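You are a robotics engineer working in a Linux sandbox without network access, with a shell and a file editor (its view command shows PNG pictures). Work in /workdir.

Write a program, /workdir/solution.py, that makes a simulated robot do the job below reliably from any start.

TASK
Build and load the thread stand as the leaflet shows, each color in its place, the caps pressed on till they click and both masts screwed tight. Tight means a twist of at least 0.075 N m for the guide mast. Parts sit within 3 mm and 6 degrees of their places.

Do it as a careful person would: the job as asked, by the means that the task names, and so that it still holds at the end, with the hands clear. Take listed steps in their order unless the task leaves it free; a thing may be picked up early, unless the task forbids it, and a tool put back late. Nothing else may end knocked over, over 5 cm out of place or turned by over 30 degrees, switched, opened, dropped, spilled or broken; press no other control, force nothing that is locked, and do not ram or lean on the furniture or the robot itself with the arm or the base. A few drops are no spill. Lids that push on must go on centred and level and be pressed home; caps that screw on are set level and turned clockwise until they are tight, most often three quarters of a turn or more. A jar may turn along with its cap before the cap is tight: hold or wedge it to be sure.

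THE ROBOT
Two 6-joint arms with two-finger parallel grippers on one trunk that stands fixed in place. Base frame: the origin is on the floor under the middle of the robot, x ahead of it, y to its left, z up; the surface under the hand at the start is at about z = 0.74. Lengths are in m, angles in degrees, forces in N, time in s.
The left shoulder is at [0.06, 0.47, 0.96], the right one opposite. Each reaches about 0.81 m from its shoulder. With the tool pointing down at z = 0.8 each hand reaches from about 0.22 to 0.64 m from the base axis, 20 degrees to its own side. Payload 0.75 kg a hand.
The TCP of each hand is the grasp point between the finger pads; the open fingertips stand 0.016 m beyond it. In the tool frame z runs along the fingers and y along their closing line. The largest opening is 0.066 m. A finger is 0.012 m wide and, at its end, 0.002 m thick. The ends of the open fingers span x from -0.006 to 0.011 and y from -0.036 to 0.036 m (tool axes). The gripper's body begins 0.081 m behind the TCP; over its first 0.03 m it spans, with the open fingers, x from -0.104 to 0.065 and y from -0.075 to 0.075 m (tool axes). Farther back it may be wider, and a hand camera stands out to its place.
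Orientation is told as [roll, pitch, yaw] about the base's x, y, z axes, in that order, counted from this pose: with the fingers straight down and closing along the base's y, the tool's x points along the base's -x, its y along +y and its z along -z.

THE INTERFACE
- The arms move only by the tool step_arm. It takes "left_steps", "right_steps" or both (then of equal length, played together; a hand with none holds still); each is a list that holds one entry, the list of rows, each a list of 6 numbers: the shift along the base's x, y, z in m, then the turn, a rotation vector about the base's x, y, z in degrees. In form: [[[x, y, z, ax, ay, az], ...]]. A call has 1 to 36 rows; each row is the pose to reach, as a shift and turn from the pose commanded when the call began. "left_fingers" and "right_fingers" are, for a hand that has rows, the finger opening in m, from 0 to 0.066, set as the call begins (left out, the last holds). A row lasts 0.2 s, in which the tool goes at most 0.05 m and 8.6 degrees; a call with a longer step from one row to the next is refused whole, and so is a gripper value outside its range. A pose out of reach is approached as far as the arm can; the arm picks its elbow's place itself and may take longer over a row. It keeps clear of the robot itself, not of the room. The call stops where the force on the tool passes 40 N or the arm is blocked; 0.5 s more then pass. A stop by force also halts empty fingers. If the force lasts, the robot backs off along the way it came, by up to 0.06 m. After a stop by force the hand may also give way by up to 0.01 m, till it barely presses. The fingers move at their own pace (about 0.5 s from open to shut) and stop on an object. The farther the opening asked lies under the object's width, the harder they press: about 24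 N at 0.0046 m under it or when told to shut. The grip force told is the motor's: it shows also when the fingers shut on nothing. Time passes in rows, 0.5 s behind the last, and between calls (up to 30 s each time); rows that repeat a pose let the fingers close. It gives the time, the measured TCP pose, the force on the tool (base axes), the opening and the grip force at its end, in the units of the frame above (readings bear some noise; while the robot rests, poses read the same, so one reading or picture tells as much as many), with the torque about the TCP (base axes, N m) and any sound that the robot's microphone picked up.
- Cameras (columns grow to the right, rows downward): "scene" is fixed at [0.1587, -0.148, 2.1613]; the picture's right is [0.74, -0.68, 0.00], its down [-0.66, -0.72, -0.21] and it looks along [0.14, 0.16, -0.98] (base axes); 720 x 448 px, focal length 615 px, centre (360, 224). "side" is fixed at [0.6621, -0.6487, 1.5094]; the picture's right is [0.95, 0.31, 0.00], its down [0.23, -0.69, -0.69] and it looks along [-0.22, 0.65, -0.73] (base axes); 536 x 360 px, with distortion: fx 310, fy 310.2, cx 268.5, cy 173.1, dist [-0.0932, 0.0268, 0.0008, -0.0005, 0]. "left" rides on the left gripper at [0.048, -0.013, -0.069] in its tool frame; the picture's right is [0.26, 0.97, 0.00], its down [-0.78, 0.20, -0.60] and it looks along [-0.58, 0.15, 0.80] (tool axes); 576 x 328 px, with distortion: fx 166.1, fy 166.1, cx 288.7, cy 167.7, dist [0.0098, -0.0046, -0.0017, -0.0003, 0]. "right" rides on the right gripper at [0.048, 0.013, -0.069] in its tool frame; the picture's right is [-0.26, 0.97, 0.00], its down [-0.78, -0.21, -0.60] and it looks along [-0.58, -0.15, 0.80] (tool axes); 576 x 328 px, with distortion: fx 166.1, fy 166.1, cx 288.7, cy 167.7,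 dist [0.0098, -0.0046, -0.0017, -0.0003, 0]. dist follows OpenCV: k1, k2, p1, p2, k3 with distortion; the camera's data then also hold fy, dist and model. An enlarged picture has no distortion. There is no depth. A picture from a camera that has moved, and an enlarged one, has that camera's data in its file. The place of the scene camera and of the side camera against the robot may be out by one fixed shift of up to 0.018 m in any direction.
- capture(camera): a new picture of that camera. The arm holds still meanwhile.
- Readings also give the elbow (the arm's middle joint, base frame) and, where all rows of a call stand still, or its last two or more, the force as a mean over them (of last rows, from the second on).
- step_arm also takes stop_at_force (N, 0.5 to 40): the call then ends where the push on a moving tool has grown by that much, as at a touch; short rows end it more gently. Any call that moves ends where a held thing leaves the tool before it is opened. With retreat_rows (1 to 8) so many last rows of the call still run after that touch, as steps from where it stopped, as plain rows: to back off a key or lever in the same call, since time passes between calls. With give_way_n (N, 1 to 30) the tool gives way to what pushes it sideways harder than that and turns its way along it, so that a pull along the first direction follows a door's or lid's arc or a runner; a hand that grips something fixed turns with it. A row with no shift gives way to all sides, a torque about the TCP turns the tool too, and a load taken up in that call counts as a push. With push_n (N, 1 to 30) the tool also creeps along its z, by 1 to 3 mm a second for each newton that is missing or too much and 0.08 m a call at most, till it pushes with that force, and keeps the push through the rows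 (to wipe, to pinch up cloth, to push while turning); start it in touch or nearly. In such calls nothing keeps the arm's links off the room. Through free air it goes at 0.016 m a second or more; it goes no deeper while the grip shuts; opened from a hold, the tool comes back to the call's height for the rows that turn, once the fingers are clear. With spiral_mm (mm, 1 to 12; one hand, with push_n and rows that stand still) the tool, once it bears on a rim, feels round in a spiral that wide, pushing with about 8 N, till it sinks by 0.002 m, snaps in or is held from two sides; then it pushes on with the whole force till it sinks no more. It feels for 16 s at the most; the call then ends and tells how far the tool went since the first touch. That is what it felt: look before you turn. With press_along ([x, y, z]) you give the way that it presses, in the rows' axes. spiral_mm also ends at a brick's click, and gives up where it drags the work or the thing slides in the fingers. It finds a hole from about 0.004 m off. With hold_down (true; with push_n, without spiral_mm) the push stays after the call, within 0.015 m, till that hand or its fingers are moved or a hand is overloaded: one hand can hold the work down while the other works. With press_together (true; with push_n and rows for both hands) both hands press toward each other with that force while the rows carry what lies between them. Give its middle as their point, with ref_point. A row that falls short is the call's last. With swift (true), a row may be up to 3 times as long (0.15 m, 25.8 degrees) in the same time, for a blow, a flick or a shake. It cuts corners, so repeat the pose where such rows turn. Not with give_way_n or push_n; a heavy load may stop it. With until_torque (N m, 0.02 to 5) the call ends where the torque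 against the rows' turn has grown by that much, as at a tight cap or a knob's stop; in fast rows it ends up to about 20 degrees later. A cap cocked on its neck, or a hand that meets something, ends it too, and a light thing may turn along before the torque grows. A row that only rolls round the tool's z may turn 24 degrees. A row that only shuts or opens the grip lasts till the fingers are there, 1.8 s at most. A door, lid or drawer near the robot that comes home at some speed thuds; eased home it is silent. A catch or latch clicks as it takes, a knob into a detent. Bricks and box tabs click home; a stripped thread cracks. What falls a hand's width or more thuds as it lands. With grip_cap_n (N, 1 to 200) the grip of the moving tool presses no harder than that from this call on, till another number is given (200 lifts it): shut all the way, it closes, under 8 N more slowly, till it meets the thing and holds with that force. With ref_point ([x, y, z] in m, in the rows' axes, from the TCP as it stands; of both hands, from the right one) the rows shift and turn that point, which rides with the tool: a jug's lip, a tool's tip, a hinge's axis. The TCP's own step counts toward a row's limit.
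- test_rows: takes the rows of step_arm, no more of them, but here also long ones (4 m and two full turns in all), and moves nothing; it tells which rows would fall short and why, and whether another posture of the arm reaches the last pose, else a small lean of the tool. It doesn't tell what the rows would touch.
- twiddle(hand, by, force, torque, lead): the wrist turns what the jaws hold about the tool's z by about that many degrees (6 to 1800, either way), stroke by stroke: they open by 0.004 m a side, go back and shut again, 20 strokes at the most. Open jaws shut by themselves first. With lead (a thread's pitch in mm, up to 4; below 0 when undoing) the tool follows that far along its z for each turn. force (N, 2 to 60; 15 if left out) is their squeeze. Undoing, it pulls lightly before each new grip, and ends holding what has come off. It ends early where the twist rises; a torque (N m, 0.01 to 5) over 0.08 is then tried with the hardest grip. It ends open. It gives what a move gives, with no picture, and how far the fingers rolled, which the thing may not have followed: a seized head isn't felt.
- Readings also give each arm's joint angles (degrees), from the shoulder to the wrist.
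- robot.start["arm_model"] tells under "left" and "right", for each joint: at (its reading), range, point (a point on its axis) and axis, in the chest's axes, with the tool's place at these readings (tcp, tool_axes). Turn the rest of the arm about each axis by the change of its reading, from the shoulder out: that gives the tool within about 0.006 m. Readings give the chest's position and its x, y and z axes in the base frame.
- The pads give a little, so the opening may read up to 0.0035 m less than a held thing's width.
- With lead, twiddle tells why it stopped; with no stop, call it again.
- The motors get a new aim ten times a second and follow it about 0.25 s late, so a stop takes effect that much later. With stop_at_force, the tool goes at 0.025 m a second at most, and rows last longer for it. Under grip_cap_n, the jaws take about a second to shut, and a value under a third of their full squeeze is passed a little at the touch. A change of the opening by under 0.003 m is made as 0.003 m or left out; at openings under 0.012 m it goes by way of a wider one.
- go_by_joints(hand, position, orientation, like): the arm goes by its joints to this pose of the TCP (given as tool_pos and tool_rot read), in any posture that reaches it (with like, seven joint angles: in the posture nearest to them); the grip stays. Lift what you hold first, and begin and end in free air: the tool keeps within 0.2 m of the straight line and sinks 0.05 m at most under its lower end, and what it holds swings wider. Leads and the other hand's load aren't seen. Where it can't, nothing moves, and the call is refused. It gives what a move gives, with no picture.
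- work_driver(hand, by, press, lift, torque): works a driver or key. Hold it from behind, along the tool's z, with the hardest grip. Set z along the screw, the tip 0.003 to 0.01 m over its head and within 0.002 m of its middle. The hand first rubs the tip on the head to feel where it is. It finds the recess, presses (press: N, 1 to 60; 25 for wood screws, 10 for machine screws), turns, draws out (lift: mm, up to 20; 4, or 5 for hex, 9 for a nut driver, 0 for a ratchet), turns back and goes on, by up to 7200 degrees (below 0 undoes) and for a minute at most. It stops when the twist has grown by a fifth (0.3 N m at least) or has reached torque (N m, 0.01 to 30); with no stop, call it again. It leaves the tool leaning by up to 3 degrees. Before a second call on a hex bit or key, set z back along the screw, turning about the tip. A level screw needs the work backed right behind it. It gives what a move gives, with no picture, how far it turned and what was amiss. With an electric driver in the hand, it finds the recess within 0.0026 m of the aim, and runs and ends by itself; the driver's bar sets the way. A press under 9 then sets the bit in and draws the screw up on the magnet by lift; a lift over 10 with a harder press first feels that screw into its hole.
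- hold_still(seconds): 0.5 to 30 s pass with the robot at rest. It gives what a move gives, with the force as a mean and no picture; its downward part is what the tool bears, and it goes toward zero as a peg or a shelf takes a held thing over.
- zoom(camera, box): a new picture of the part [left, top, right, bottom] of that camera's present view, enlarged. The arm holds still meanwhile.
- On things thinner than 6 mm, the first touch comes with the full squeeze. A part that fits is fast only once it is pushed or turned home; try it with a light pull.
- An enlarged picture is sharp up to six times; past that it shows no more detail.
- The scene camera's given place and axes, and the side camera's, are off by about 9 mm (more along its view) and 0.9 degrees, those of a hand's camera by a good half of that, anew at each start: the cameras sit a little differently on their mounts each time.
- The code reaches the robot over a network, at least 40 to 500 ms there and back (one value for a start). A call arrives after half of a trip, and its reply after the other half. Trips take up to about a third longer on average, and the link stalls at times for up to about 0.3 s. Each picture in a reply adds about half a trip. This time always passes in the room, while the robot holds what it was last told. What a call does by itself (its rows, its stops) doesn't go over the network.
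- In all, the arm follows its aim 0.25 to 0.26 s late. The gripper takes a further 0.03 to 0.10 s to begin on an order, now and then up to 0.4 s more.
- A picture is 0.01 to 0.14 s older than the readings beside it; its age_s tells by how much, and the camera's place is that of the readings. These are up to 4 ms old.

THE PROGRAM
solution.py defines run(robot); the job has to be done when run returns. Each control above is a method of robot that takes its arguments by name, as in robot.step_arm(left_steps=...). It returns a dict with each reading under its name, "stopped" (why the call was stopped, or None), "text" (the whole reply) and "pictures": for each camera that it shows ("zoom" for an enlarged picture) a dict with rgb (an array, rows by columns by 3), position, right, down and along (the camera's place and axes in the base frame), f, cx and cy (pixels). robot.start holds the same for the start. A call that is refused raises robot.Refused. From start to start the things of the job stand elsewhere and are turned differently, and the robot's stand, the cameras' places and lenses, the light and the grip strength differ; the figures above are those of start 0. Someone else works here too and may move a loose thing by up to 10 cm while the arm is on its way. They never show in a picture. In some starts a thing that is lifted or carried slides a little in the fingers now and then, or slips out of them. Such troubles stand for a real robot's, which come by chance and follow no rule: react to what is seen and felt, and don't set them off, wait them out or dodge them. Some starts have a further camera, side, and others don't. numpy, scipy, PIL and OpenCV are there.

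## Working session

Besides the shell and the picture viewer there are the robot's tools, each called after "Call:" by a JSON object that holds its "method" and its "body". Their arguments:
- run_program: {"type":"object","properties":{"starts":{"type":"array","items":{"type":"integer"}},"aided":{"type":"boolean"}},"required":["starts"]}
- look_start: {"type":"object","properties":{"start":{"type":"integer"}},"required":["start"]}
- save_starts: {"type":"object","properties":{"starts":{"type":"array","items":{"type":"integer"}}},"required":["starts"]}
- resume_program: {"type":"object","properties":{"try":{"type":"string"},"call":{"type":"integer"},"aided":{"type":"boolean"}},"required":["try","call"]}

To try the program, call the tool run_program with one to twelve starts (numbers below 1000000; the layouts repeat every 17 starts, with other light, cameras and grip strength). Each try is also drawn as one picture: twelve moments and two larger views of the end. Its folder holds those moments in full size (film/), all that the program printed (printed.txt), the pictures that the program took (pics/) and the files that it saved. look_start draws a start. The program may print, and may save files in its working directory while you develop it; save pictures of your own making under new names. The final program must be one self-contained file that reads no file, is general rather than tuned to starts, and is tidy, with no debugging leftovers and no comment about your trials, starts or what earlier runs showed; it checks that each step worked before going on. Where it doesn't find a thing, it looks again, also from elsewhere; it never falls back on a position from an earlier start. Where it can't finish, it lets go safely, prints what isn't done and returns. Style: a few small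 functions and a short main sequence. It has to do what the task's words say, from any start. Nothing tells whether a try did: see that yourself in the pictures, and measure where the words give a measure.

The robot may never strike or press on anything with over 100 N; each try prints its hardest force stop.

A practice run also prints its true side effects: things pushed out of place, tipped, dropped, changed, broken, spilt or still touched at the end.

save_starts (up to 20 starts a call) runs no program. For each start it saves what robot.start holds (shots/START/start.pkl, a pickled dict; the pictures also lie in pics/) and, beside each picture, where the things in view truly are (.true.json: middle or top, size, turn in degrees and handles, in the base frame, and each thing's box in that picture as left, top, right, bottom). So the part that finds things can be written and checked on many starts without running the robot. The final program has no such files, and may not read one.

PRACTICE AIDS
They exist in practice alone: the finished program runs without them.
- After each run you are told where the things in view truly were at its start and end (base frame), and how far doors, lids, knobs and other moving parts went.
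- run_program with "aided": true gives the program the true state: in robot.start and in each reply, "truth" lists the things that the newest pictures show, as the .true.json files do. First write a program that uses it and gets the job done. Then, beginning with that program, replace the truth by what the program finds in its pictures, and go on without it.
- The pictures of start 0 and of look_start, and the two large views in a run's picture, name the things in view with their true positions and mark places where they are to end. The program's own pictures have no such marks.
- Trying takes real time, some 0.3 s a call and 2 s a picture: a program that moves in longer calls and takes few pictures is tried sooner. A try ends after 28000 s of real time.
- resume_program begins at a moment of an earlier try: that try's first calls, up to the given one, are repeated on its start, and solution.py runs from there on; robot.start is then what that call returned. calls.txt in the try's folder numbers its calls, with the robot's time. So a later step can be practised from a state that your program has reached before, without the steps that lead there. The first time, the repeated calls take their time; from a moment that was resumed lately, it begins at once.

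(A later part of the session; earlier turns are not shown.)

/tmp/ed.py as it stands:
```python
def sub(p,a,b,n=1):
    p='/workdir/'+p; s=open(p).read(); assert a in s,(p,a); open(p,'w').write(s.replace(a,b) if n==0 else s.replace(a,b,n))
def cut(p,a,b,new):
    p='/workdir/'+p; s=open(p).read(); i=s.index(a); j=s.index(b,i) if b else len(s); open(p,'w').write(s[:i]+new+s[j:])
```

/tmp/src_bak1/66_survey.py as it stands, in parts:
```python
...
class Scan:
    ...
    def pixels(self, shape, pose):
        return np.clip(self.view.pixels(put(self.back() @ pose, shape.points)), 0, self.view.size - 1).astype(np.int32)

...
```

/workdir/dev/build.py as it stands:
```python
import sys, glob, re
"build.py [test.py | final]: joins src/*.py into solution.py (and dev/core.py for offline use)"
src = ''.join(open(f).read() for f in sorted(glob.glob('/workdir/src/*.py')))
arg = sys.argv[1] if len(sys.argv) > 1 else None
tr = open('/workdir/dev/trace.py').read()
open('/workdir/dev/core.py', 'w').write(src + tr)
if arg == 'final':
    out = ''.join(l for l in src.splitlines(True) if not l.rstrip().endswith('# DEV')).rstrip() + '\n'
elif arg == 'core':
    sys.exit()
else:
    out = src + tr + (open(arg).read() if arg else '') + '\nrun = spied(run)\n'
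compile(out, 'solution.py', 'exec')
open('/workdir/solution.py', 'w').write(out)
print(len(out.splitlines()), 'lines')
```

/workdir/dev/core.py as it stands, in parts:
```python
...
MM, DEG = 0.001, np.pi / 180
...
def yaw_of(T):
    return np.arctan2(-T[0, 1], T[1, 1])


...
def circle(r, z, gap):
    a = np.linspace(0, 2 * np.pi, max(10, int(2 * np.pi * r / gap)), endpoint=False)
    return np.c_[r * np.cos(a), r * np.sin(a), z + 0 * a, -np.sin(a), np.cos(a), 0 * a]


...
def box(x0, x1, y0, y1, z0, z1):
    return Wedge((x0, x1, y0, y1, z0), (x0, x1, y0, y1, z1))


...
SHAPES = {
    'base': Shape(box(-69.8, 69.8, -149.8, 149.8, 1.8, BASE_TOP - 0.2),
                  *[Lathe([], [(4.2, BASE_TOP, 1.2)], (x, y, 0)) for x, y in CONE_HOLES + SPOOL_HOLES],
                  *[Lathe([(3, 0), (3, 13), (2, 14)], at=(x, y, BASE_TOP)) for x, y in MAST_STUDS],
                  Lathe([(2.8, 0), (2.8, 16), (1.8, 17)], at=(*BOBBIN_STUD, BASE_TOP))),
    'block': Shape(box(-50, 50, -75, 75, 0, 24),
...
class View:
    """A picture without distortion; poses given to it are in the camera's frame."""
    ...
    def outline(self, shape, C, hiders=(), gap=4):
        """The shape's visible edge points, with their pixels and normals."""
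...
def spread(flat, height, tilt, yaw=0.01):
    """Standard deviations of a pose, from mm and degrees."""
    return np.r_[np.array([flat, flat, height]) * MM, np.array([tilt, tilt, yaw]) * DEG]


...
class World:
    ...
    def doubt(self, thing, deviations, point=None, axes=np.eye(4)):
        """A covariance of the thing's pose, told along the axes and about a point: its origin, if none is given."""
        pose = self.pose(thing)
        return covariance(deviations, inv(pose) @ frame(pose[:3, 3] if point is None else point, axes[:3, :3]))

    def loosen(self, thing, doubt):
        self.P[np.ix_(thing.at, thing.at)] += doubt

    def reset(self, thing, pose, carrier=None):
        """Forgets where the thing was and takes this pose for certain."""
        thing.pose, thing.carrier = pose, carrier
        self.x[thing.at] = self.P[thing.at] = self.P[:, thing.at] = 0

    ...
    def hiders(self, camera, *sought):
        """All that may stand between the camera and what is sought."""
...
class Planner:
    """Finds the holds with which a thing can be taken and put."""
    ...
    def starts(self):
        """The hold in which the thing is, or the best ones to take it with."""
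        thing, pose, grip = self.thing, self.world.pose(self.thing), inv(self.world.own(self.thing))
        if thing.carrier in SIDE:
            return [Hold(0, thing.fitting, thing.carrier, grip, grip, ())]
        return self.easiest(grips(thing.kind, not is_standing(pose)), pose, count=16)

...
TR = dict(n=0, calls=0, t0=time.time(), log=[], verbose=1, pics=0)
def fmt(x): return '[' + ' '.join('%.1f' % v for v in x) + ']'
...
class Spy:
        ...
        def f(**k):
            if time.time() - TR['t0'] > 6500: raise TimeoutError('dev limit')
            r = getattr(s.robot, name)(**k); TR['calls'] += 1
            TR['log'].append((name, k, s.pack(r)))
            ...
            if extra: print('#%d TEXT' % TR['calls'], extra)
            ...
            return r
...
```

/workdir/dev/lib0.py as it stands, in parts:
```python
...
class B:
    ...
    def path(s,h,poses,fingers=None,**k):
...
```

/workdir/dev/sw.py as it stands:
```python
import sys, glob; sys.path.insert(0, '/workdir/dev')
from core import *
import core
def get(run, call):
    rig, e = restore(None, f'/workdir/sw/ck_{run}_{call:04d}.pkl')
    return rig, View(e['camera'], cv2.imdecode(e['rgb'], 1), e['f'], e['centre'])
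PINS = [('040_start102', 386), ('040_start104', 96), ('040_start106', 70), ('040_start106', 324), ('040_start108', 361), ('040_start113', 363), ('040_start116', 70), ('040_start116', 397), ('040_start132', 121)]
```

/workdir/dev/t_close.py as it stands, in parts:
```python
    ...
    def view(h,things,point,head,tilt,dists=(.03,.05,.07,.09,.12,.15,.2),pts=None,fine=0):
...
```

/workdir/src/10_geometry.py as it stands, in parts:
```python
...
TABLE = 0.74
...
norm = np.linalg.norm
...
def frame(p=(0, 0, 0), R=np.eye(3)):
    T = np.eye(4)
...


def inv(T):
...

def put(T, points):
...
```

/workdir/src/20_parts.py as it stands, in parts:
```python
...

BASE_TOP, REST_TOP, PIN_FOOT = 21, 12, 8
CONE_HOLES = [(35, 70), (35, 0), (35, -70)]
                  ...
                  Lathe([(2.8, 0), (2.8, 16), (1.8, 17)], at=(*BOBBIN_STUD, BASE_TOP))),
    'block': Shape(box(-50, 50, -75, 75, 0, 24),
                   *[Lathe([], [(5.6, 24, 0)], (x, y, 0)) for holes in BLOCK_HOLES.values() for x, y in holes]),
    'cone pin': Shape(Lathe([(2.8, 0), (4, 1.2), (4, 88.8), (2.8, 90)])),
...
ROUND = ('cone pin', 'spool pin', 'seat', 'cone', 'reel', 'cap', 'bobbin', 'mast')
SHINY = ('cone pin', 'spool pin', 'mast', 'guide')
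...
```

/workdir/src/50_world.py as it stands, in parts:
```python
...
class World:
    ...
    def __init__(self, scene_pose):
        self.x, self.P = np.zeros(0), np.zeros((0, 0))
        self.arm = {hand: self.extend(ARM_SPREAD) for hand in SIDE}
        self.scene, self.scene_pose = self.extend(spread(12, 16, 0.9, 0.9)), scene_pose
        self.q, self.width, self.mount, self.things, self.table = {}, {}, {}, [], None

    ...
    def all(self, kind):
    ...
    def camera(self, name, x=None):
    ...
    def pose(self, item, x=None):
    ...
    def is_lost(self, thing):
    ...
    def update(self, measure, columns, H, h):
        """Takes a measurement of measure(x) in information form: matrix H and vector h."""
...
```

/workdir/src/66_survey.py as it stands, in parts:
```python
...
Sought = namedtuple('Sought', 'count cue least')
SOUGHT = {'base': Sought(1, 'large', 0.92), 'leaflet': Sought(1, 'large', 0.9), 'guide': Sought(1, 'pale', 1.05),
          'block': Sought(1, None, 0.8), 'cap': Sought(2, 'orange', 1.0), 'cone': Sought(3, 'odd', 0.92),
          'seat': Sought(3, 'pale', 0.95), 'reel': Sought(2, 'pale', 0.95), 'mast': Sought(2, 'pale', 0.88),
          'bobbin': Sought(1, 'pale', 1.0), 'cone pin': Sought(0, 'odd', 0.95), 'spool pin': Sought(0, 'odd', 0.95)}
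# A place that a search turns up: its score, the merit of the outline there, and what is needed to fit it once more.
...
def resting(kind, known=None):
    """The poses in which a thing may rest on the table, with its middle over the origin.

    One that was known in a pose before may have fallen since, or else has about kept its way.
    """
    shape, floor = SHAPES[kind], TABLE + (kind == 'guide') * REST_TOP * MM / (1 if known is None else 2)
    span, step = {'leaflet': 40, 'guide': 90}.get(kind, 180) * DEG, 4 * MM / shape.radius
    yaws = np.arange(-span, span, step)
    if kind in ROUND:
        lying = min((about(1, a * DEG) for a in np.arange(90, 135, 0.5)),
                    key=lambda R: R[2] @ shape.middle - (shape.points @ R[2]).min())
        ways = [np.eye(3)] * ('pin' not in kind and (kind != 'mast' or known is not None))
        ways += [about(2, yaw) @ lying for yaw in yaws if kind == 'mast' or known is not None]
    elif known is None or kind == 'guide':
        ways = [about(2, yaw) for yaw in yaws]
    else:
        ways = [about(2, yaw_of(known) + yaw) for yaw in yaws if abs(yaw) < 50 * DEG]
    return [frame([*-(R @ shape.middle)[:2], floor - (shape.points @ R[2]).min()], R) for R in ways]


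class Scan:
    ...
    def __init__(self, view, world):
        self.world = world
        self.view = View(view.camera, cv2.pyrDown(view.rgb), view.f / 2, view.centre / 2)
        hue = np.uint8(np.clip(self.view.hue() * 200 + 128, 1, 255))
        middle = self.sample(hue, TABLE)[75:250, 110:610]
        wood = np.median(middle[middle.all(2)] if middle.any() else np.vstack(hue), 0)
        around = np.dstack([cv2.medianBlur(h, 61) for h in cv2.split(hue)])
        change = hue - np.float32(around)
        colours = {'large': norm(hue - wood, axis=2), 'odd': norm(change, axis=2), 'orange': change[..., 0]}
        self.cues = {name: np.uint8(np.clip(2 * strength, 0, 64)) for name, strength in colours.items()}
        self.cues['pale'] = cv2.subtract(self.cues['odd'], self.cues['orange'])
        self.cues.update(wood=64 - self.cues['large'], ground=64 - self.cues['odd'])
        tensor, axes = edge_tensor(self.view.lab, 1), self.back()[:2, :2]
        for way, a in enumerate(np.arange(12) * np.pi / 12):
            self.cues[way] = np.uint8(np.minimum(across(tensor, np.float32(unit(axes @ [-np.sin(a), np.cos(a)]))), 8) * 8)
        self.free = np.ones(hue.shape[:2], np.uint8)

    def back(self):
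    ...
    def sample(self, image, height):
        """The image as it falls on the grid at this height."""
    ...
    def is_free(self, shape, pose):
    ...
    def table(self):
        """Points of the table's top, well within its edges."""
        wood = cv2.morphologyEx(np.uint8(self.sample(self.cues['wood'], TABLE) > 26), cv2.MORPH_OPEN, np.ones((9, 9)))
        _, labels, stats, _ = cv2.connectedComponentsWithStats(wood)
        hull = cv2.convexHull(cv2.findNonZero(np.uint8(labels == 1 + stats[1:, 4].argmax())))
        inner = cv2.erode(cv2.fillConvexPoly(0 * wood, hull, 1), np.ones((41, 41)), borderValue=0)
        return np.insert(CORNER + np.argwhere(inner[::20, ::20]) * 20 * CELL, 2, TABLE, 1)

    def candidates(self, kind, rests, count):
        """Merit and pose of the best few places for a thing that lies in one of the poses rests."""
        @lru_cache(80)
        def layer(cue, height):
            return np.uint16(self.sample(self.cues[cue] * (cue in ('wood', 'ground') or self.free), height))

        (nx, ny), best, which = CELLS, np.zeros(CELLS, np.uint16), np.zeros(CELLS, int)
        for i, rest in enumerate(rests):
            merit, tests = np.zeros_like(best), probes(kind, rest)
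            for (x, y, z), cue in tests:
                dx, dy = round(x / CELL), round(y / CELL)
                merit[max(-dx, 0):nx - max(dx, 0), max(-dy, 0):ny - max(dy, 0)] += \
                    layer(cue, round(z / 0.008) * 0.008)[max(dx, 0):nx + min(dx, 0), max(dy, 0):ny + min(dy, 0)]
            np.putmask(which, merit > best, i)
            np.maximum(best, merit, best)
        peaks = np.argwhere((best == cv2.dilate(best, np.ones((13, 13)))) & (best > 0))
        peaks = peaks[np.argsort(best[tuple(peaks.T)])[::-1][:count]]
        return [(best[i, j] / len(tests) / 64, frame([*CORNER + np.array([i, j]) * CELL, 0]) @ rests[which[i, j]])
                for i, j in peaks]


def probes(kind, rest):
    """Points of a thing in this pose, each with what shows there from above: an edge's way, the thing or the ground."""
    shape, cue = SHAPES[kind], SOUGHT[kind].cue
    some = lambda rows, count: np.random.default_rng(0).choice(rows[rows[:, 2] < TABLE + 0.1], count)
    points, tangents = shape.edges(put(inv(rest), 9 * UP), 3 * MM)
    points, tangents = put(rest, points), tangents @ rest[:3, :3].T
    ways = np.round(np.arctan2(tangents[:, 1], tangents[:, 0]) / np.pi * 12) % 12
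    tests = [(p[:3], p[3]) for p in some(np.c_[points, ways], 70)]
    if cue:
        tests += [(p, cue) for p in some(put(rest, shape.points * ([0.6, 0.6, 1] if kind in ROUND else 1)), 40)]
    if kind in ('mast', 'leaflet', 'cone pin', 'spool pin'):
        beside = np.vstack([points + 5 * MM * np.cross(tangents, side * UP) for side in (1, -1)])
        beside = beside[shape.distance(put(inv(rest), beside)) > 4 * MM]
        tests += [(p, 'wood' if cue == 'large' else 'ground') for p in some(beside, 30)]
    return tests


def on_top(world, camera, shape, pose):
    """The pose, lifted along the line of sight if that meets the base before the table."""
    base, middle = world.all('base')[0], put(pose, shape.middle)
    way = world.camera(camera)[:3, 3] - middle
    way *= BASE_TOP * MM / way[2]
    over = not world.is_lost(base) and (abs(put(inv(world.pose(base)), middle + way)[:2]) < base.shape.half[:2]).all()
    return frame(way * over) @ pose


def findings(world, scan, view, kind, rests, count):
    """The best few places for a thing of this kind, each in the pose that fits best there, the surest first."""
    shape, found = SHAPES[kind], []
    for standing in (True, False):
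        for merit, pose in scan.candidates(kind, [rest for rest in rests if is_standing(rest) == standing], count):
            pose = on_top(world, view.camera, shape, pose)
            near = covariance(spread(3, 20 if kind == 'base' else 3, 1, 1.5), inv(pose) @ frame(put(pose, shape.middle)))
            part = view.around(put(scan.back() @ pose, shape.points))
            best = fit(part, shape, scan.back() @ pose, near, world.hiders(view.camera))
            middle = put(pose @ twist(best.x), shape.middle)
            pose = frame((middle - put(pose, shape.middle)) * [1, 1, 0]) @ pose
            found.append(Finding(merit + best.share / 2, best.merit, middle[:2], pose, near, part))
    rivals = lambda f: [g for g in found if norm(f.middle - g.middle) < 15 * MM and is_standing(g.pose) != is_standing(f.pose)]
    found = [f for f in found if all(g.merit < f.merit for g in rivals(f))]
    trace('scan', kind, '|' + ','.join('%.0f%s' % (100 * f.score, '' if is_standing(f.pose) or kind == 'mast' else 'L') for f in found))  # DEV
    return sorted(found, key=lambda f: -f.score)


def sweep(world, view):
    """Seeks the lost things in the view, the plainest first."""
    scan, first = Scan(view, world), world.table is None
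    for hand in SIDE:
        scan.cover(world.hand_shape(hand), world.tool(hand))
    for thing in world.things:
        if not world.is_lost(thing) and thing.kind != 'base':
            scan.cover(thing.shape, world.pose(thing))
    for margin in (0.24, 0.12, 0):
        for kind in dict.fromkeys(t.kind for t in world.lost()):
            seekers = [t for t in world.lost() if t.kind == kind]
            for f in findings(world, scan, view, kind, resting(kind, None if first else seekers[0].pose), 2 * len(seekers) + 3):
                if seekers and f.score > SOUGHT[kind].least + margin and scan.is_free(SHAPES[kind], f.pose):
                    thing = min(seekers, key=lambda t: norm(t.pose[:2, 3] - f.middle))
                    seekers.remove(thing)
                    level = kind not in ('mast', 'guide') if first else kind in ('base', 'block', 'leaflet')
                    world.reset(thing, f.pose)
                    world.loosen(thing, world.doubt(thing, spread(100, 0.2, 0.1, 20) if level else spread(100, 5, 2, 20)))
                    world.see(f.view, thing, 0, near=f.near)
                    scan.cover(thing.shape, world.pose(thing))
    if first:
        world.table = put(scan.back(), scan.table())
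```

```bash
cd /workdir; cp -r src /tmp/src_bak4; cat > /tmp/e1.py <<'E'
exec(open('/tmp/ed.py').read())
p = 'src/66_survey.py'
sub(p, "'cone pin': Sought(0, 'odd', 0.95), 'spool pin': Sought(0, 'odd', 0.95)}", "'cone pin': Sought(0, 'new', 0.95), 'spool pin': Sought(0, 'new', 0.95)}")
sub(p, """        ways = [np.eye(3)] * ('pin' not in kind and (kind != 'mast' or known is not None))
""", """        ways = [np.eye(3)] * (kind != 'mast' or known is not None)
""")
sub(p, """        self.cues = {name: np.uint8""", """        earlier = world.backdrop if view.camera == 'scene' else None
        colours['new'] = colours['odd'] if earlier is None else 2 * norm(self.view.lab - earlier, axis=2) - 8
        self.cues = {name: np.uint8""")
sub(p, "self.cues.update(wood=64 - self.cues['large'], ground=64 - self.cues['odd'])", "self.cues.update({'not ' + name: 64 - self.cues[name] for name in ('large', 'odd', 'new')})")
sub(p, "self.sample(self.cues['wood'], TABLE)", "self.sample(self.cues['not large'], TABLE)")
sub(p, "(cue in ('wood', 'ground') or self.free)", "('not' in str(cue) or self.free)")
sub(p, "[(p, 'wood' if cue == 'large' else 'ground') for p", "[(p, 'not ' + cue.replace('pale', 'odd')) for p")
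cut(p, "def on_top(", "def findings(", '''def on_top(world, camera, shape, pose):
    """The pose, lifted along the line of sight if that meets the base or the block before the table."""
    foot = np.r_[put(pose, shape.middle)[:2], TABLE]
    way = world.camera(camera)[:3, 3] - foot
    for below in world.all('base') + world.all('block'):
        lift = way * (below.shape.solids[0].points[:, 2].max() / way[2])
        if not world.is_lost(below) and (abs(put(inv(world.pose(below)), foot + lift)[:2]) < below.shape.half[:2]).all():
            return frame(lift) @ pose
    return pose


''')
sub(p, "if not world.is_lost(thing) and thing.kind != 'base':", "if not world.is_lost(thing) and thing.kind not in ('base', 'block'):")
sub(p, "        world.table = put(scan.back(), scan.table())", "        world.table, world.backdrop = put(scan.back(), scan.table()), scan.view.lab")
sub('src/50_world.py', "self.q, self.width, self.mount, self.things, self.table = {}, {}, {}, [], None", "self.q, self.width, self.mount, self.things = {}, {}, {}, []\n        self.table = self.backdrop = None   # points of the table, and how it looked, as first seen from above")
E
python /tmp/e1.py; sed -n 75,221p src/10_geometry.py
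```

```text
        nudged = x.copy()
        nudged[i] += step
        J[:, i] = (f(nudged) - value) / step
    return value, J


def circle(r, z, gap):
    a = np.linspace(0, 2 * np.pi, max(10, int(2 * np.pi * r / gap)), endpoint=False)
    return np.c_[r * np.cos(a), r * np.sin(a), z + 0 * a, -np.sin(a), np.cos(a), 0 * a]


class Lathe:
    """A solid turned about z, from its (radius, height) profile in mm, with bores (radius, height, chamfer)."""

    def __init__(self, profile, bores=(), at=(0, 0, 0)):
        self.profile, self.bores = np.reshape(profile, (-1, 2)) * MM, np.reshape(bores, (-1, 3)) * MM
        self.at = np.array(at) * MM
        bands = np.c_[self.profile[:-1], self.profile[1:]]
        self.bands = bands[bands[:, 3] > bands[:, 1]]

    def edges(self, eye, gap):
        """Points and tangents of its circles and of its outline as seen from eye."""
        eye = eye - self.at
        found = [circle(r, z, gap) for r, z in self.profile]
        for r, z, chamfer in self.bores:
            mouth, throat = circle(r + abs(chamfer), z, gap), circle(r, z - chamfer, gap)
            throat[:, :3] += (eye - throat[:, :3]) * chamfer / (eye[2] - z + chamfer + 1e-9)
            found += [mouth, throat[norm(throat[:, :2], axis=1) < r + 0.7 * abs(chamfer)]]
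        for r0, z0, r1, z1 in self.bands:
            cos = (r0 + (r1 - r0) / (z1 - z0) * (eye[2] - z0)) / (norm(eye[:2]) + 1e-9)
            if abs(cos) < 1 and z1 - z0 > 0.7 * gap:
                for a in np.arctan2(eye[1], eye[0]) + np.arccos(cos) * np.array([1, -1]):
                    out = np.array([np.cos(a), np.sin(a), 0])
                    found.append(along(r0 * out + z0 * UP, r1 * out + z1 * UP, gap))
        return np.vstack(found) + np.r_[self.at, 0, 0, 0]

    def hides(self, eye, points, grow):
        """Which of the points lie behind it."""
        d, p = eye - points + 1e-9, points - self.at
        r0, z0, r1, z1 = self.bands.T[:, :, None]
        ta, tb = (z0 - grow - p[:, 2]) / d[:, 2], (z1 + grow - p[:, 2]) / d[:, 2]
        first, last = np.maximum(np.minimum(ta, tb), 0), np.minimum(np.maximum(ta, tb), 1)
        slope = (r1 - r0) / (z1 - z0)
        r, dr = r0 + grow + slope * (p[:, 2] - z0), slope * d[:, 2]
        a = d[:, 0] ** 2 + d[:, 1] ** 2 - dr ** 2
        b = p[:, 0] * d[:, 0] + p[:, 1] * d[:, 1] - r * dr
        c = p[:, 0] ** 2 + p[:, 1] ** 2 - r ** 2
        nearest = np.clip(-b / np.maximum(a, 1e-12), first, np.maximum(first, last))
        inside = np.min([a * t * t + 2 * b * t + c for t in (first, last, nearest)], 0) < 0
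        return ((first < last) & inside).any(0)

    def distance(self, points):
        p = points - self.at
        r0, z0, r1, z1 = self.bands.T[:, :, None]
        z = np.clip(p[:, 2], z0, z1)
        out = np.hypot(p[:, 0], p[:, 1]) - r0 - (r1 - r0) * (z - z0) / (z1 - z0)
        return np.hypot(np.maximum(out, 0), p[:, 2] - z).min(0, initial=1.0)

    def surface(self, gap):
        rings = [np.zeros((0, 3))]
        for r0, z0, r1, z1 in self.bands:
            a = np.linspace(0, 2 * np.pi, max(6, int(2 * np.pi * r0 / gap)), endpoint=False)
            for t in np.linspace(0, 1, 2 + int((z1 - z0) / gap)):
                r = r0 + t * (r1 - r0)
                rings.append(np.c_[r * np.cos(a), r * np.sin(a), z0 + t * (z1 - z0) + 0 * a])
        return np.vstack(rings) + self.at


class Wedge:
    """A solid between two upright rectangles (x0, x1, y0, y1, z) in mm."""

    def __init__(self, low, high):
        self.corners = np.array([[[[x, y, e[4]] for x in e[:2]] for y in e[2:4]] for e in (low, high)]) * MM
        faces = [np.take(self.corners, side, axis) for axis in range(3) for side in range(2)]
        normals = unit(np.array([np.cross(f[1, 1] - f[0, 0], f[1, 0] - f[0, 1]) for f in faces]))
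        middles = np.array([f.mean((0, 1)) for f in faces])
        self.normals = normals * np.sign(((middles - middles.mean(0)) * normals).sum(1))[:, None]
        self.offsets = (self.normals * middles).sum(1)

    def edges(self, eye, gap):
        ends = [np.moveaxis(self.corners, axis, 2).reshape(4, 2, 3) for axis in range(3)]
        return np.vstack([along(a, b, 1.5 * gap) for a, b in np.vstack(ends)])

    def hides(self, eye, points, grow):
        rate = (eye - points) @ self.normals.T + 1e-12
        t = (self.offsets + grow - points @ self.normals.T) / rate
        return np.where(rate < 0, t, 0).max(1, initial=0) < np.where(rate > 0, t, 1).min(1, initial=1)

    def distance(self, points):
        return norm(np.maximum(points @ self.normals.T - self.offsets, 0), axis=1)

    def surface(self, gap):
        grid = self.corners
        for axis in range(3):
            a, b = np.split(grid, 2, axis)
            steps = np.linspace(0, 1, 2 + int(norm(b - a, axis=-1).max() / gap))
            grid = np.concatenate([a + t * (b - a) for t in steps], axis)
        shell = np.ones(grid.shape[:3], bool)
        shell[1:-1, 1:-1, 1:-1] = False
        return grid[shell]


def box(x0, x1, y0, y1, z0, z1):
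    return Wedge((x0, x1, y0, y1, z0), (x0, x1, y0, y1, z1))


def along(a, b, gap):
    n = max(1, int(norm(b - a) / gap + 0.3))
    return np.c_[a + np.outer((np.arange(n) + 0.5) / n, b - a), np.tile(unit(b - a), (n, 1))]


class Shape:
    """A union of solids."""

    def __init__(self, *solids):
        self.solids, self.surfaces = solids, [s.surface(9 * MM) for s in solids]
        self.points = np.vstack(self.surfaces)
        self.middle, self.half = (self.points.max(0) + self.points.min(0)) / 2, np.ptp(self.points, axis=0) / 2
        self.radius = norm(self.points - self.middle, axis=1).max() + 2 * MM

    def hides(self, eye, points, grow=-0.15 * MM):
        hidden = ((self.middle - eye) @ unit(points - eye).T).clip(0) ** 2 > norm(self.middle - eye) ** 2 - self.radius ** 2
        if hidden.any():
            hidden[hidden] = np.any([s.hides(eye, points[hidden], grow) for s in self.solids], 0)
        return hidden

    def edges(self, eye, gap):
        found = np.vstack([s.edges(eye, gap) for s in self.solids])
        found = found[~self.hides(eye, found[:, :3])]
        return found[:, :3], found[:, 3:]

    def distance(self, points):
        return np.min([s.distance(points) for s in self.solids], 0)


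class Wire:
    """Bare edges, given by their ends in mm."""

    def __init__(self, lines):
        self.lines = np.array(lines) * MM
        self.points = self.lines.reshape(-1, 3)
        self.middle = self.points.mean(0)

    def edges(self, eye, gap):
        found = np.vstack([along(a, b, gap) for a, b in self.lines])
        return found[:, :3], found[:, 3:]
```

```bash
cd /workdir; cat > /tmp/e2.py <<'E'
exec(open('/tmp/ed.py').read())
p = 'src/66_survey.py'
sub(p, """    for below in world.all('base') + world.all('block'):
        lift = way * (below.shape.solids[0].points[:, 2].max() / way[2])
""", """    for below, top in zip(world.all('base') + world.all('block'), (BASE_TOP, BLOCK_TOP)):
        lift = way * (top * MM / way[2])
""")
sub(p, """                    level = kind not in ('mast', 'guide') if first else kind in ('base', 'block', 'leaflet')
                    world.reset(thing, f.pose)
                    world.loosen(thing, world.doubt(thing, spread(100, 0.2, 0.1, 20) if level else spread(100, 5, 2, 20)))
""", """                    height, tilt = (8, 6) if kind in ROUND and not first else (5, 2) if kind in SHINY else (0.2, 0.1)
                    world.reset(thing, f.pose)
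                    world.loosen(thing, world.doubt(thing, spread(100, height, tilt, 20)))
""")
p = 'src/20_parts.py'
sub(p, "BASE_TOP, REST_TOP, PIN_FOOT = 21, 12, 8", "BASE_TOP, BLOCK_TOP, REST_TOP, PIN_FOOT = 21, 24, 12, 8")
sub(p, "box(-50, 50, -75, 75, 0, 24)", "box(-50, 50, -75, 75, 0, BLOCK_TOP)")
sub(p, "[(5.6, 24, 0)]", "[(5.6, BLOCK_TOP, 0)]")
E
python /tmp/e2.py; python dev/build.py core; cat > dev/sw_all.py <<'E'
"runs the present sweep on the saved moments"
import sys; sys.path.insert(0, '/workdir/dev')
from sw import *
core.TR['draw'] = 0
import io, contextlib
cases = PINS if sys.argv[1] == 'pins' else [(f[-21:-9], int(f[-8:-4])) for f in sorted(glob.glob('/workdir/sw/ck_*.pkl')) if not f.endswith('0011.pkl')]
if sys.argv[1] == 'rest': cases = [c for c in cases if c not in PINS]
tiles = []
for run, call in cases:
    rig, v = get(run, call); _, v0 = get(run, 11); w = rig.world
    w.backdrop = View('scene', cv2.pyrDown(v0.rgb), 1, 0).lab
    lost = [t for t in w.lost() if t.kind != 'leaflet']
    out = io.StringIO()
    with contextlib.redirect_stdout(out): sweep(w, v)
    scans = [l.split('scan ')[1] for l in out.getvalue().splitlines() if 'scan' in l and 'leaflet' not in l]
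    print(run[9:], call, v.camera, scans[:1], [(str(t), fmt(put(w.pose(t), t.shape.middle) / MM), 'up %.2f' % w.pose(t)[2, 2]) for t in lost])
    for t in lost:
        if not w.is_lost(t):
            C = inv(w.camera(v.camera)) @ w.pose(t); im = v.rgb.copy()
            for p in v.outline(t.shape, C, w.hiders(v.camera, t), 5)[1]: cv2.circle(im, tuple(int(c) for c in p * 16), 11, (0, 255, 0), -1, cv2.LINE_AA, 4)
            c = v.pixels(put(C, t.shape.middle)); im = cv2.getRectSubPix(im, (240, 200), tuple(map(float, c)))
            cv2.putText(im, '%s %d' % (run[9:], call), (4, 16), 0, .55, (0, 255, 255), 1, cv2.LINE_AA); tiles.append(im[..., ::-1])
tiles += [0 * tiles[0]] * (-len(tiles) % 5)
cv2.imwrite('/tmp/sw_%s.png' % sys.argv[1], np.vstack([np.hstack(tiles[i:i + 5]) for i in range(0, len(tiles), 5)]))
E
(OMP_NUM_THREADS=1 python dev/sw_all.py rest > /tmp/rest.txt 2>&1 &) ; OMP_NUM_THREADS=1 python dev/sw_all.py pins
```

```text
102 386 scene ['spool pin |116,68,62,88L,94L,72L,64L'] [('spool pin', '[450.9 -52.5 796.3]', 'up 1.00')]
104 96 scene ['cone pin |84,70,60,64,100L,91L,72L,82L,79L'] [('cone pin', '[547.8 -46.0 744.4]', 'up 0.01')]
106 70 scene ['cone pin |71,79,69,67,77,120L,87L,77L,74L,80L'] [('cone pin', '[374.0 -57.3 745.7]', 'up -0.02')]
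106 324 scene ['spool pin |72,67,71,64,61,104L,76L,71L,75L,75L'] [('spool pin', '[484.6 -165.1 744.2]', 'up 0.01')]
108 361 scene ['spool pin |61,67,68,61,61,114L,80L,73L,75L,91L'] [('spool pin', '[432.6 -73.9 766.4]', 'up 0.03')]
113 363 scene ['spool pin |71,60,65,59,55,115L,88L,61L'] [('spool pin', '[439.5 -202.9 767.1]', 'up -0.01')]
116 70 scene ['cone pin |80,71,67,70,65,104L,78L,91L,82L,79L'] [('cone pin', '[561.3 -218.5 765.1]', 'up 0.00')]
116 397 scene ['spool pin |109,79,74,74,73,71L,74L,80L,60L,68L'] [('spool pin', '[491.6 -175.7 798.4]', 'up 1.00')]
132 121 scene ['cone pin |75,74,66,72,114L,84L,87L,87L,93L'] [('cone pin', '[556.0 -272.0 745.6]', 'up 0.01')]
```

View /tmp/sw_pins.png

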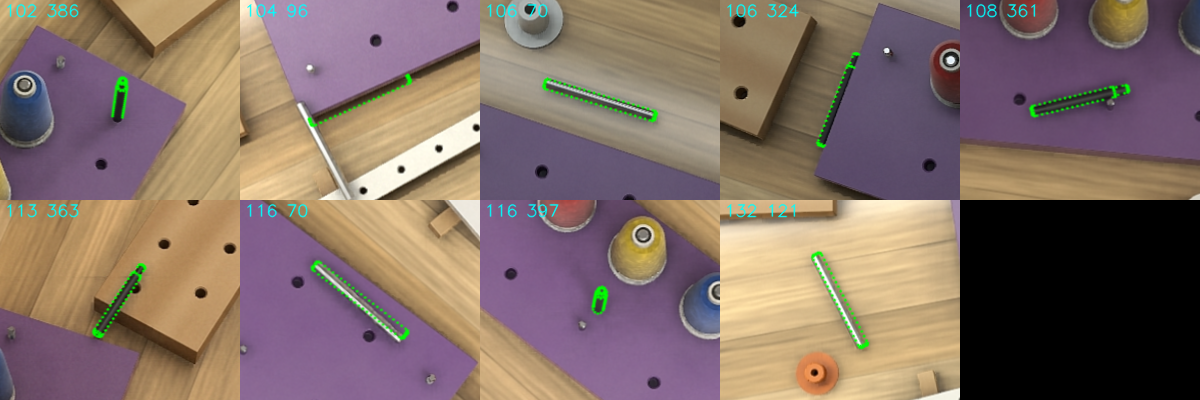

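```bash
cd /workdir; cat /tmp/rest.txt; cat > /tmp/e3.py <<'E'
exec(open('/tmp/ed.py').read())
p = 'src/66_survey.py'
sub(p, """        @lru_cache(80)
        def layer(cue, height):
            return np.uint16(self.sample(self.cues[cue] * ('not' in str(cue) or self.free), height))
""", """        free = self.free * (SOUGHT[kind].cue != 'new' or cv2.dilate(self.cues['new'], np.ones((3, 3))) > 16)

        @lru_cache(80)
        def layer(cue, height):
            return np.uint16(self.sample(self.cues[cue] * ('not' in str(cue) or free), height))
""")
E
python /tmp/e3.py; python dev/build.py core;  OMP_NUM_THREADS=1 python dev/sw_all.py pins; cat /tmp/rest.txt
```

```text
102 386 scene ['spool pin |116,55,54,87L,71L,91L,56L'] [('spool pin', '[450.9 -52.5 796.3]', 'up 1.00')]
104 96 scene ['cone pin |84,77,61,72,75L,80L,81L,74L'] [('cone pin', '[517.3 -63.2 -8131.3]', 'up 0.99')]
106 70 scene ['cone pin |67,55,55,58,53,120L,59L,58L,50L,57L'] [('cone pin', '[374.0 -57.3 745.7]', 'up -0.02')]
106 324 scene ['spool pin |61,62,64,102L,74L,59L,74L,61L'] [('spool pin', '[484.6 -165.1 744.2]', 'up 0.01')]
108 361 scene ['spool pin |61,61,60,66,114L,55L,57L,54L'] [('spool pin', '[432.6 -73.9 766.4]', 'up 0.03')]
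113 363 scene ['spool pin |69,60,65,59,55,115L,87L,69L,74L,73L'] [('spool pin', '[439.5 -202.9 767.1]', 'up -0.01')]
116 70 scene ['cone pin |74,68,61,73,73,104L,91L,82L,91L,81L'] [('cone pin', '[561.3 -218.5 765.1]', 'up 0.00')]
116 397 scene ['spool pin |109,73,73,62,62,80L,90L,74L,75L,64L'] [('spool pin', '[491.6 -175.7 798.4]', 'up 1.00')]
132 121 scene ['cone pin |71,70,70,63,62,114L,65L,61L,60L,61L'] [('cone pin', '[556.0 -272.0 745.6]', 'up 0.01')]
102 263 scene ['cone |63,57,53,113L,70L,64L,68L'] [('yellow cone', '[616.5 230.9 758.3]', 'up -0.10')]
103 194 scene ['seat |125,43,43,61L,61L,49L'] [('seat', '[500.6 336.9 754.9]', 'up 1.00')]
103 246 scene ['cone |70,58,60,58,60,122L,62L,55L,53L,55L'] [('blue cone', '[638.2 -38.3 761.4]', 'up -0.11')]
103 260 scene [] []
103 274 scene [] []
103 288 scene [] []
103 302 scene [] []
103 316 scene [] []
103 494 scene ['cap |131,66,86L,79L'] [('cap', '[427.4 -209.9 769.5]', 'up 1.00')]
105 197 scene ['seat |137,78,58,47,89L,69L'] [('seat', '[346.3 262.2 754.7]', 'up 1.00')]
105 283 scene ['cone |86,74,112L,90L,68L,67L,72L'] [('yellow cone', '[475.9 243.3 759.9]', 'up -0.09'), ('green reel', '[460.4 334.3 768.3]', 'up 1.00')]
105 432 scene ['reel |129,81,81,49,46,94L,78L,58L,61L'] [('pink reel', '[337.9 162.1 767.6]', 'up 1.00')]
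105 612 scene ['mast |74,70,53,55,54,91,79,72,65,81'] [('mast', '[643.6 76.3 747.3]', 'up -0.08')]
108 182 scene ['cone |115,85,64,56,72L,61L,67L'] [('yellow cone', '[564.0 252.7 772.2]', 'up 1.00'), ('seat', '[487.3 316.3 754.7]', 'up 1.00')]
108 254 scene ['cone |139,64,57,56,57,71L,68L,58L'] [('blue cone', '[324.8 -80.0 771.6]', 'up 1.00')]
108 474 scene ['reel |134,48,56,40,40,73L,70L,62L,71L'] [('green reel', '[629.3 126.0 766.9]', 'up 1.00')]
113 203 scene ['seat |137,49,41,41,62L,52L,65L,59L'] [('seat', '[367.9 306.8 755.1]', 'up 1.00')]
118 267 scene ['cone |129,63,59,59,53,73L,71L,68L,58L'] [('yellow cone', '[511.1 186.6 777.6]', 'up 1.00')]
118 512 scene ['cap |136,59,55,77L,82L,82L'] [('cap', '[503.2 -243.4 768.7]', 'up 1.00')]
135 142 scene ['seat |114,46,45,39,72L,60L,60L'] [('seat', '[334.1 122.6 757.2]', 'up 1.00')]
```

```bash
cd /workdir; cat > /tmp/e4.py <<'E'
exec(open('/tmp/ed.py').read())
sub('src/66_survey.py', "thing.kind not in ('base', 'block'):", "thing.kind not in ('base', 'block', 'rests'):")
E
python /tmp/e4.py; python dev/build.py core; cat > /tmp/d2.py <<'E'
import sys; sys.path.insert(0, '/workdir/dev')
from sw import *
core.TR['draw'] = 0
run, call = '040_start104', 96
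rig, v = get(run, call); _, v0 = get(run, 11); w = rig.world
w.backdrop = View('scene', cv2.pyrDown(v0.rgb), 1, 0).lab
f0 = core.findings
def findings(world, scan, view, kind, rests, count):
    r = f0(world, scan, view, kind, rests, count)
    if 'pin' in kind:
        for f in r: print('%.2f' % f.score, fmt(f.middle / MM), fmt(f.pose[:3, 2] * 10), '%.3f' % f.pose[2, 3], scan.is_free(SHAPES[kind], f.pose))
        print([('%.2f' % m, fmt(put(p, SHAPES[kind].middle) / MM)) for m, p in scan.candidates(kind, rests[1:], 3)])
        sys.exit()
    return r
core.findings = findings
sweep(w, v)
E
python /tmp/d2.py
```

```text
#0 scan cone pin |84,77,61,72,86L,81L,74L,59L,61L
0.86 [575.8 -87.1] [-10.0 -0.8 0.0] 0.744 True
0.84 [522.8 -152.5] [0.0 0.0 10.0] 0.764 True
0.81 [557.9 -88.7] [10.0 0.9 0.0] 0.744 True
0.77 [523.0 -198.5] [0.0 0.0 10.0] 0.764 True
0.74 [480.6 -139.8] [-10.0 -0.0 0.0] 0.744 True
0.72 [543.0 -85.8] [0.0 0.0 10.0] 0.740 True
0.61 [517.1 -183.4] [2.1 9.8 0.0] 0.768 True
0.61 [511.3 -215.2] [0.0 0.0 10.0] 0.764 True
0.59 [525.6 -133.6] [-3.7 -9.3 0.0] 0.744 True
[('0.66', '[576.0 -90.0 744.0]'), ('0.65', '[558.0 -90.0 744.0]'), ('0.56', '[482.0 -142.0 744.0]')]
```

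```bash
cd /workdir; sed -i "s/Sought(0, 'new', 0.95)/Sought(0, 'new', 0.85)/g" src/66_survey.py; python dev/build.py core; cat > /tmp/d3.py <<'E'
import sys; sys.path.insert(0, '/workdir/dev')
from sw import *
core.TR['draw'] = 0
rig, v = get('040_start103', 260); w = rig.world
t = [t for t in w.all('cone') if t.colour == 'blue'][0]
print(w.pose(t), [(str(x), fmt(put(w.pose(x), x.shape.middle) / MM), '%.0f' % (yaw_of(w.pose(x)) / DEG)) for x in w.things if x.kind in ('guide', 'base', 'leaflet', 'rests')])
p = Planner(w, t); print(len(p.starts()))
p.things = p.things[-1:]; print('without obstacles', [(h.hand, '%.1f' % h.cost, fmt(h.tools[0][:3, 2] * 10)) for h in p.starts()])
tiles = []
for run, call, pt in (('040_start103', 260, [0.62, -0.04, .75]), ('040_start105', 612, [0.55, 0.05, .75])):
    rig, v = get(run, call); w = rig.world
    c = v.pixels(put(inv(w.camera('scene')), pt)); tiles.append(cv2.getRectSubPix(v.rgb, (600, 500), tuple(map(float, c)))[..., ::-1])
cv2.imwrite('/tmp/d3.png', np.hstack(tiles))
E
python /tmp/d3.py; grep -n "DROP\|Trying\|== leg\|left " runs/040_start105/trace.txt | tail -32 | cut -c1-150
```

```text
[[ 0.05 -0.89 -0.46  0.66]
 [-0.09 -0.46  0.88 -0.07]
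 [-0.99 -0.   -0.11  0.76]
 [ 0.    0.    0.    1.  ]] [('base', '[468.8 -64.5 758.9]', '4'), ('leaflet', '[858.1 -137.9 872.5]', '-1'), ('guide', '[601.5 -93.6 756.5]', '6'), ('rests', '[605.3 -92.0 746.9]', '4')]
0
without obstacles []
558:#499 == leg cap left cost 0.6 goal held t848
590:#520 left cap [-0.2 0.3 -0.7] tilt [0.2 0.2]
591:#520 == leg cap right cost 1.4 goal  t880
598:#531 == leg cap right cost 0.8 goal held t904
631:#554 left cap [-0.5 -0.0 -1.3] tilt [0.4 0.2]
632:#554 == leg bobbin right cost 1.7 goal  t939
639:#564 == leg bobbin right cost 0.8 goal held t958
658:#581 left bobbin [-0.4 -0.0 0.1] tilt [-0.4 0.1]
660:#581 == leg mast right cost 3.2 stop  t985
666:#589 == leg mast right cost 1.7 stop held t1001
667:DROP mast at [541.5 74.5 897.9] call 591
668:Trying again, as it was dropped.
682:#617 == leg mast left cost 4.6 stop  t1071
688:#625 == leg mast left cost 0.9 stop held t1086
696:#634 left mast [6.0 8.0 -2.4] tilt [48.8 29.9]
697:#634 == leg mast left cost 1.3 stop  t1117
703:#642 == leg mast left cost 0.3 stop held t1130
704:#644 swung left [0.1 -0.1 0.1 1.7 -0.4 -1.5]
713:#653 left mast [4.7 -0.5 0.8] tilt [-1.4 0.2]
714:#653 == leg mast left cost 0.2 goal  t1159
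715:#655 swung left [-0.0 0.1 -0.0 0.0 0.3 -0.1]
721:#663 == leg mast left cost 0.1 goal held t1176
787:#786 left mast [-0.1 0.0 -0.2] tilt [0.1 -0.0]
788:#786 == leg mast right cost 0.9 stop  t1468
794:#795 == leg mast right cost 0.2 stop held t1488
803:#806 left mast [0.4 1.0 -0.8] tilt [-0.6 0.0]
804:#806 == leg mast right cost 0.2 goal  t1515
811:#816 == leg mast right cost 0.1 goal held t1532
877:#939 left mast [-0.0 0.1 -0.0] tilt [0.3 0.2]
879:#939 == leg guide left cost 6.8 goal  t1817
885:#948 == leg guide left cost 5.3 goal held t1838
922:#962 left guide [0.2 -0.1 -0.3] tilt [-0.1 0.1]
```

View /tmp/d3.png

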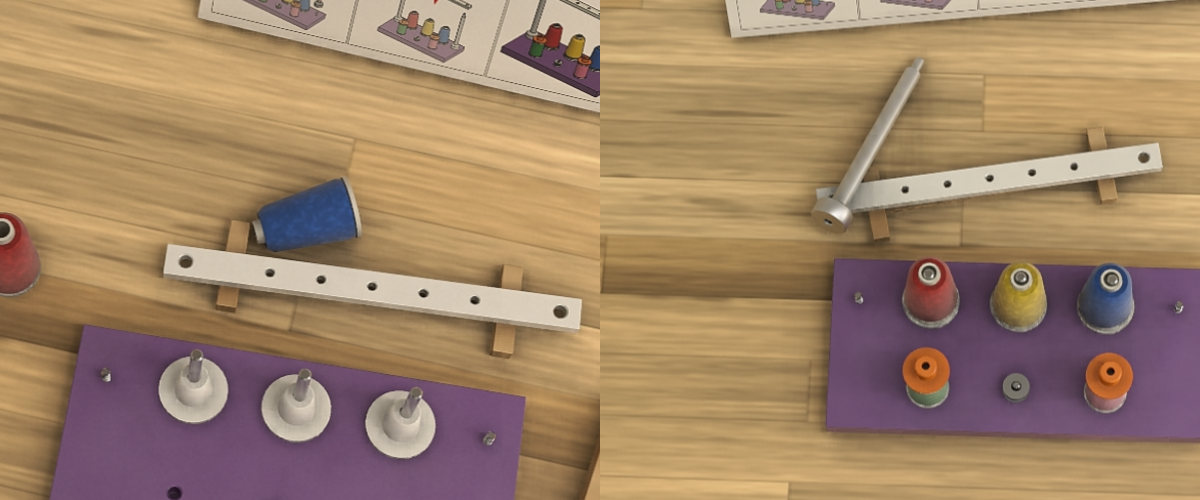

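```bash
cd /workdir; sed -n 669,730p runs/040_start105/trace.txt | cut -c1-130; sed -n 786,815p runs/040_start105/trace.txt | cut -c1-130; ls runs/040_start105/film
```

```text
   see 428 #597 l mast n145 sh 0.04 sur 0.8 d[0.2 0.3 -1.4] r[1.1 0.9 -0.0]
   see 429 #599 l mast n147 sh 0.12 sur 2.8 d[-0.5 3.9 -1.0] r[1.2 0.3 0.1]
   see 430 #601 l mast n160 sh 0.11 sur 1.4 d[1.7 0.1 1.9] r[-0.9 -0.9 0.0]
   see 431 #612 s base n243 sh 0.92 sur 0.6 d[-0.7 0.0 2.6] r[-0.0 -0.0 0.0]
   see 432 #612 s guide n214 sh 0.84 sur 1.3 d[0.5 -0.6 -0.6] r[-0.1 -0.1 -2.0] MOVED 66
   see 433 #612 s block n158 sh 0.64 sur 0.9 d[1.4 -0.3 -3.6] r[-0.0 -0.0 -0.2]
   see 434 #612 s mast n128 sh 0.73 sur 0.1 d[0.1 -0.1 0.0] r[0.0 -0.0 -0.0]
#612 scan mast |74,70,53,55,54,91,79,72,65,71
#612 scan mast |74,70,53,55,54,91,79,72,65,71
#612 scan mast |74,70,53,55,54,91,79,72,65,71
   see 435 #612 s mast n114 sh 0.53 sur 2.9 d[1.8 -4.4 4.5] r[-3.6 0.8 -0.1]
   see 436 #614 r base n177 sh 0.80 sur 0.4 d[0.1 0.1 0.3] r[0.1 0.0 0.1]
   see 437 #617 l mast n124 sh 0.73 sur 2.7 d[-8.4 -6.3 -7.6] r[-2.1 1.1 -0.3] MOVED 27
#617 == leg mast left cost 4.6 stop  t1071
   see 438 #619 l mast n163 sh 0.75 sur 5.2 d[-6.3 0.9 -3.9] r[0.5 2.0 -1.1]
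   see 439 #621 l mast n161 sh 0.65 sur 3.8 d[-1.2 -0.0 -0.3] r[-0.1 0.9 -0.3]
#622 at [-0.9 0.2 0.1]
#623 grip mast 12.8
   see 440 #625 l mast n138 sh 0.55 sur 2.0 d[-1.2 1.0 -1.0] r[0.4 2.3 -0.0]
#625 == leg mast left cost 0.9 stop held t1086
   see 441 #627 l mast n133 sh 0.57 sur 0.8 d[0.0 -0.1 -0.0] r[-0.2 0.1 4.7]
   see 442 #629 l mast n133 sh 0.56 sur 0.4 d[0.0 -0.0 0.0] r[-0.1 0.0 0.8]
#629 over [0.1 -0.7 13.4]
#630 read [0.4 0.0 -0.7] [0.3 -1.8 2.6]
   see 443 #631 l mast n132 sh 0.53 sur 0.4 d[-0.1 -0.0 -0.1] r[0.0 0.1 0.3]
#631 seen [0.4 0.0 -0.7] entry 0
   see 444 #634 l mast n143 sh 0.79 sur 2.9 d[2.8 3.0 9.2] r[0.7 -1.0 0.0] MOVED 23
#634 left mast [6.0 8.0 -2.4] tilt [48.8 29.9]
#634 == leg mast left cost 1.3 stop  t1117
   see 445 #636 l mast n141 sh 0.85 sur 1.2 d[0.7 -0.6 2.5] r[-0.2 -0.0 -0.1]
   see 446 #638 l mast n134 sh 0.91 sur 0.2 d[-0.3 -0.2 0.5] r[-0.0 0.0 0.1]
#639 at [-0.5 -0.6 -0.9]
#640 grip mast 13.0
   see 447 #642 l mast n131 sh 0.79 sur 0.5 d[0.0 0.4 0.5] r[0.3 0.2 -0.0]
#642 == leg mast left cost 0.3 stop held t1130
#644 swung left [0.1 -0.1 0.1 1.7 -0.4 -1.5]
   rethink mast d[3.7 -1.1 -0.4] r[-0.7 -1.5 10.0] sh 0.68 -> 0.78 merit x1.11
   see 448 #646 l mast n131 sh 0.68 sur 1.2 d[1.0 -0.4 -0.0] r[-0.3 -0.5 0.5]
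   see 449 #648 l mast n131 sh 0.73 sur 1.0 d[-0.3 0.0 0.1] r[-0.1 0.1 -0.4]
#648 over [0.6 0.7 9.1]
#649 read [0.7 1.0 -1.0] [-3.5 3.9 5.8]
   see 450 #650 l mast n131 sh 0.75 sur 0.9 d[-0.2 -0.0 0.1] r[-0.1 0.0 -0.1]
#650 seen [0.5 1.1 -1.0] entry 0
   see 451 #653 l mast n118 sh 0.85 sur 2.9 d[5.6 -2.2 1.8] r[-0.6 -2.0 0.0]
#653 left mast [4.7 -0.5 0.8] tilt [-1.4 0.2]
#653 == leg mast left cost 0.2 goal  t1159
#655 swung left [-0.0 0.1 -0.0 0.0 0.3 -0.1]
   see 452 #657 l mast n154 sh 0.86 sur 3.0 d[-5.6 1.1 -1.1] r[0.1 1.2 -3.6]
   see 453 #659 l mast n159 sh 0.74 sur 1.0 d[-1.4 0.3 -0.5] r[0.0 0.2 0.1]
#660 at [-0.3 0.7 -0.1]
#661 grip mast 12.8
   see 454 #663 l mast n142 sh 0.81 sur 0.5 d[-0.5 -0.3 -0.1] r[-0.2 0.3 -0.0]
#663 == leg mast left cost 0.1 goal held t1176
   see 455 #665 l base n75 sh 0.82 sur 1.1 d[1.2 -0.5 1.0] r[-0.2 -0.1 -0.0]
   see 456 #666 l base n47 sh 0.61 sur 0.9 d[0.1 -0.3 -0.2] r[0.0 0.0 0.0]
   see 457 #666 l mast n142 sh 0.83 sur 0.5 d[0.0 0.1 0.0] r[0.1 0.1 -0.1]
   see 458 #668 l base n70 sh 0.87 sur 0.4 d[-0.5 0.1 0.1] r[-0.0 -0.0 -0.0]
   see 459 #669 l base n46 sh 0.67 sur 0.6 d[0.0 -0.0 0.1] r[-0.0 -0.0 -0.0]
   see 460 #669 l mast n142 sh 0.81 sur 0.7 d[-0.3 0.3 0.9] r[0.2 0.2 -0.0]
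#669 over [0.2 0.5 23.8]
#670 read [-0.0 -0.2 4.9] [-1.2 2.3 3.3]
   see 461 #671 l base n72 sh 0.89 sur 0.4 d[-0.2 0.3 0.1] r[-0.1 -0.0 0.1]
   see 500 #786 l mast n155 sh 0.81 sur 0.5 d[-0.2 -0.1 -0.5] r[0.2 0.3 0.0]
#786 left mast [-0.1 0.0 -0.2] tilt [0.1 -0.0]
#786 == leg mast right cost 0.9 stop  t1468
   see 501 #789 r mast n140 sh 0.84 sur 1.1 d[0.3 1.4 -1.7] r[0.4 -0.3 0.0]
   see 502 #791 r mast n140 sh 0.79 sur 0.8 d[0.3 -0.4 -0.7] r[0.1 -0.2 0.0]
#792 at [0.1 0.6 1.4]
#793 grip mast 12.5
   see 503 #795 r mast n140 sh 0.80 sur 0.4 d[-0.1 -0.0 -0.4] r[0.0 -0.2 0.0]
#795 == leg mast right cost 0.2 stop held t1488
#797 swung right [-0.1 0.1 0.1 -0.1 -0.6 0.2]
   see 504 #799 r mast n139 sh 0.70 sur 0.9 d[-0.8 0.0 0.1] r[0.0 0.0 0.3]
   see 505 #801 r mast n139 sh 0.68 sur 0.7 d[-0.6 0.1 0.1] r[0.0 0.0 0.0]
#801 over [-1.0 -0.8 8.6]
#802 read [-0.2 1.0 -1.1] [-6.4 -4.4 5.4]
   see 506 #803 r mast n136 sh 0.70 sur 0.5 d[-0.5 0.0 0.1] r[-0.0 0.0 0.0]
#803 seen [-0.3 0.9 -1.1] entry 0
   see 507 #806 r mast n112 sh 0.82 sur 0.8 d[1.0 -0.2 0.3] r[-0.1 -0.7 -0.0]
#806 left mast [0.4 1.0 -0.8] tilt [-0.6 0.0]
#806 == leg mast right cost 0.2 goal  t1515
#808 swung right [0.1 -0.0 -0.0 -0.1 0.5 0.4]
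   see 508 #810 r mast n180 sh 0.86 sur 1.6 d[-1.8 0.4 -0.5] r[0.2 0.8 0.2]
   see 509 #812 r mast n165 sh 0.71 sur 0.7 d[-0.4 -0.1 -0.1] r[0.0 0.2 0.1]
#813 at [-0.4 0.3 0.5]
#814 grip mast 12.8
   see 510 #816 r mast n152 sh 0.76 sur 0.6 d[-0.6 -0.3 0.1] r[-0.1 0.5 0.1]
#816 == leg mast right cost 0.1 goal held t1532
   see 511 #818 r base n46 sh 0.71 sur 0.6 d[1.0 0.3 0.4] r[0.1 0.0 0.0]
   see 512 #819 r base n33 sh 0.71 sur 0.8 d[0.0 -0.3 0.4] r[0.0 -0.0 0.0]
   see 513 #819 r mast n142 sh 0.82 sur 0.7 d[0.2 0.2 0.0] r[0.1 -0.1 -0.8]
   see 514 #821 r base n53 sh 0.78 sur 0.7 d[0.0 -0.3 -0.5] r[0.0 -0.0 -0.0]
00_0s.png
01_75s.png
02_124s.png
03_200s.png
04_291s.png
05_455s.png
06_628s.png
07_918s.png
08_1078s.png
09_1343s.png
10_1575s.png
11_1869s.png
```

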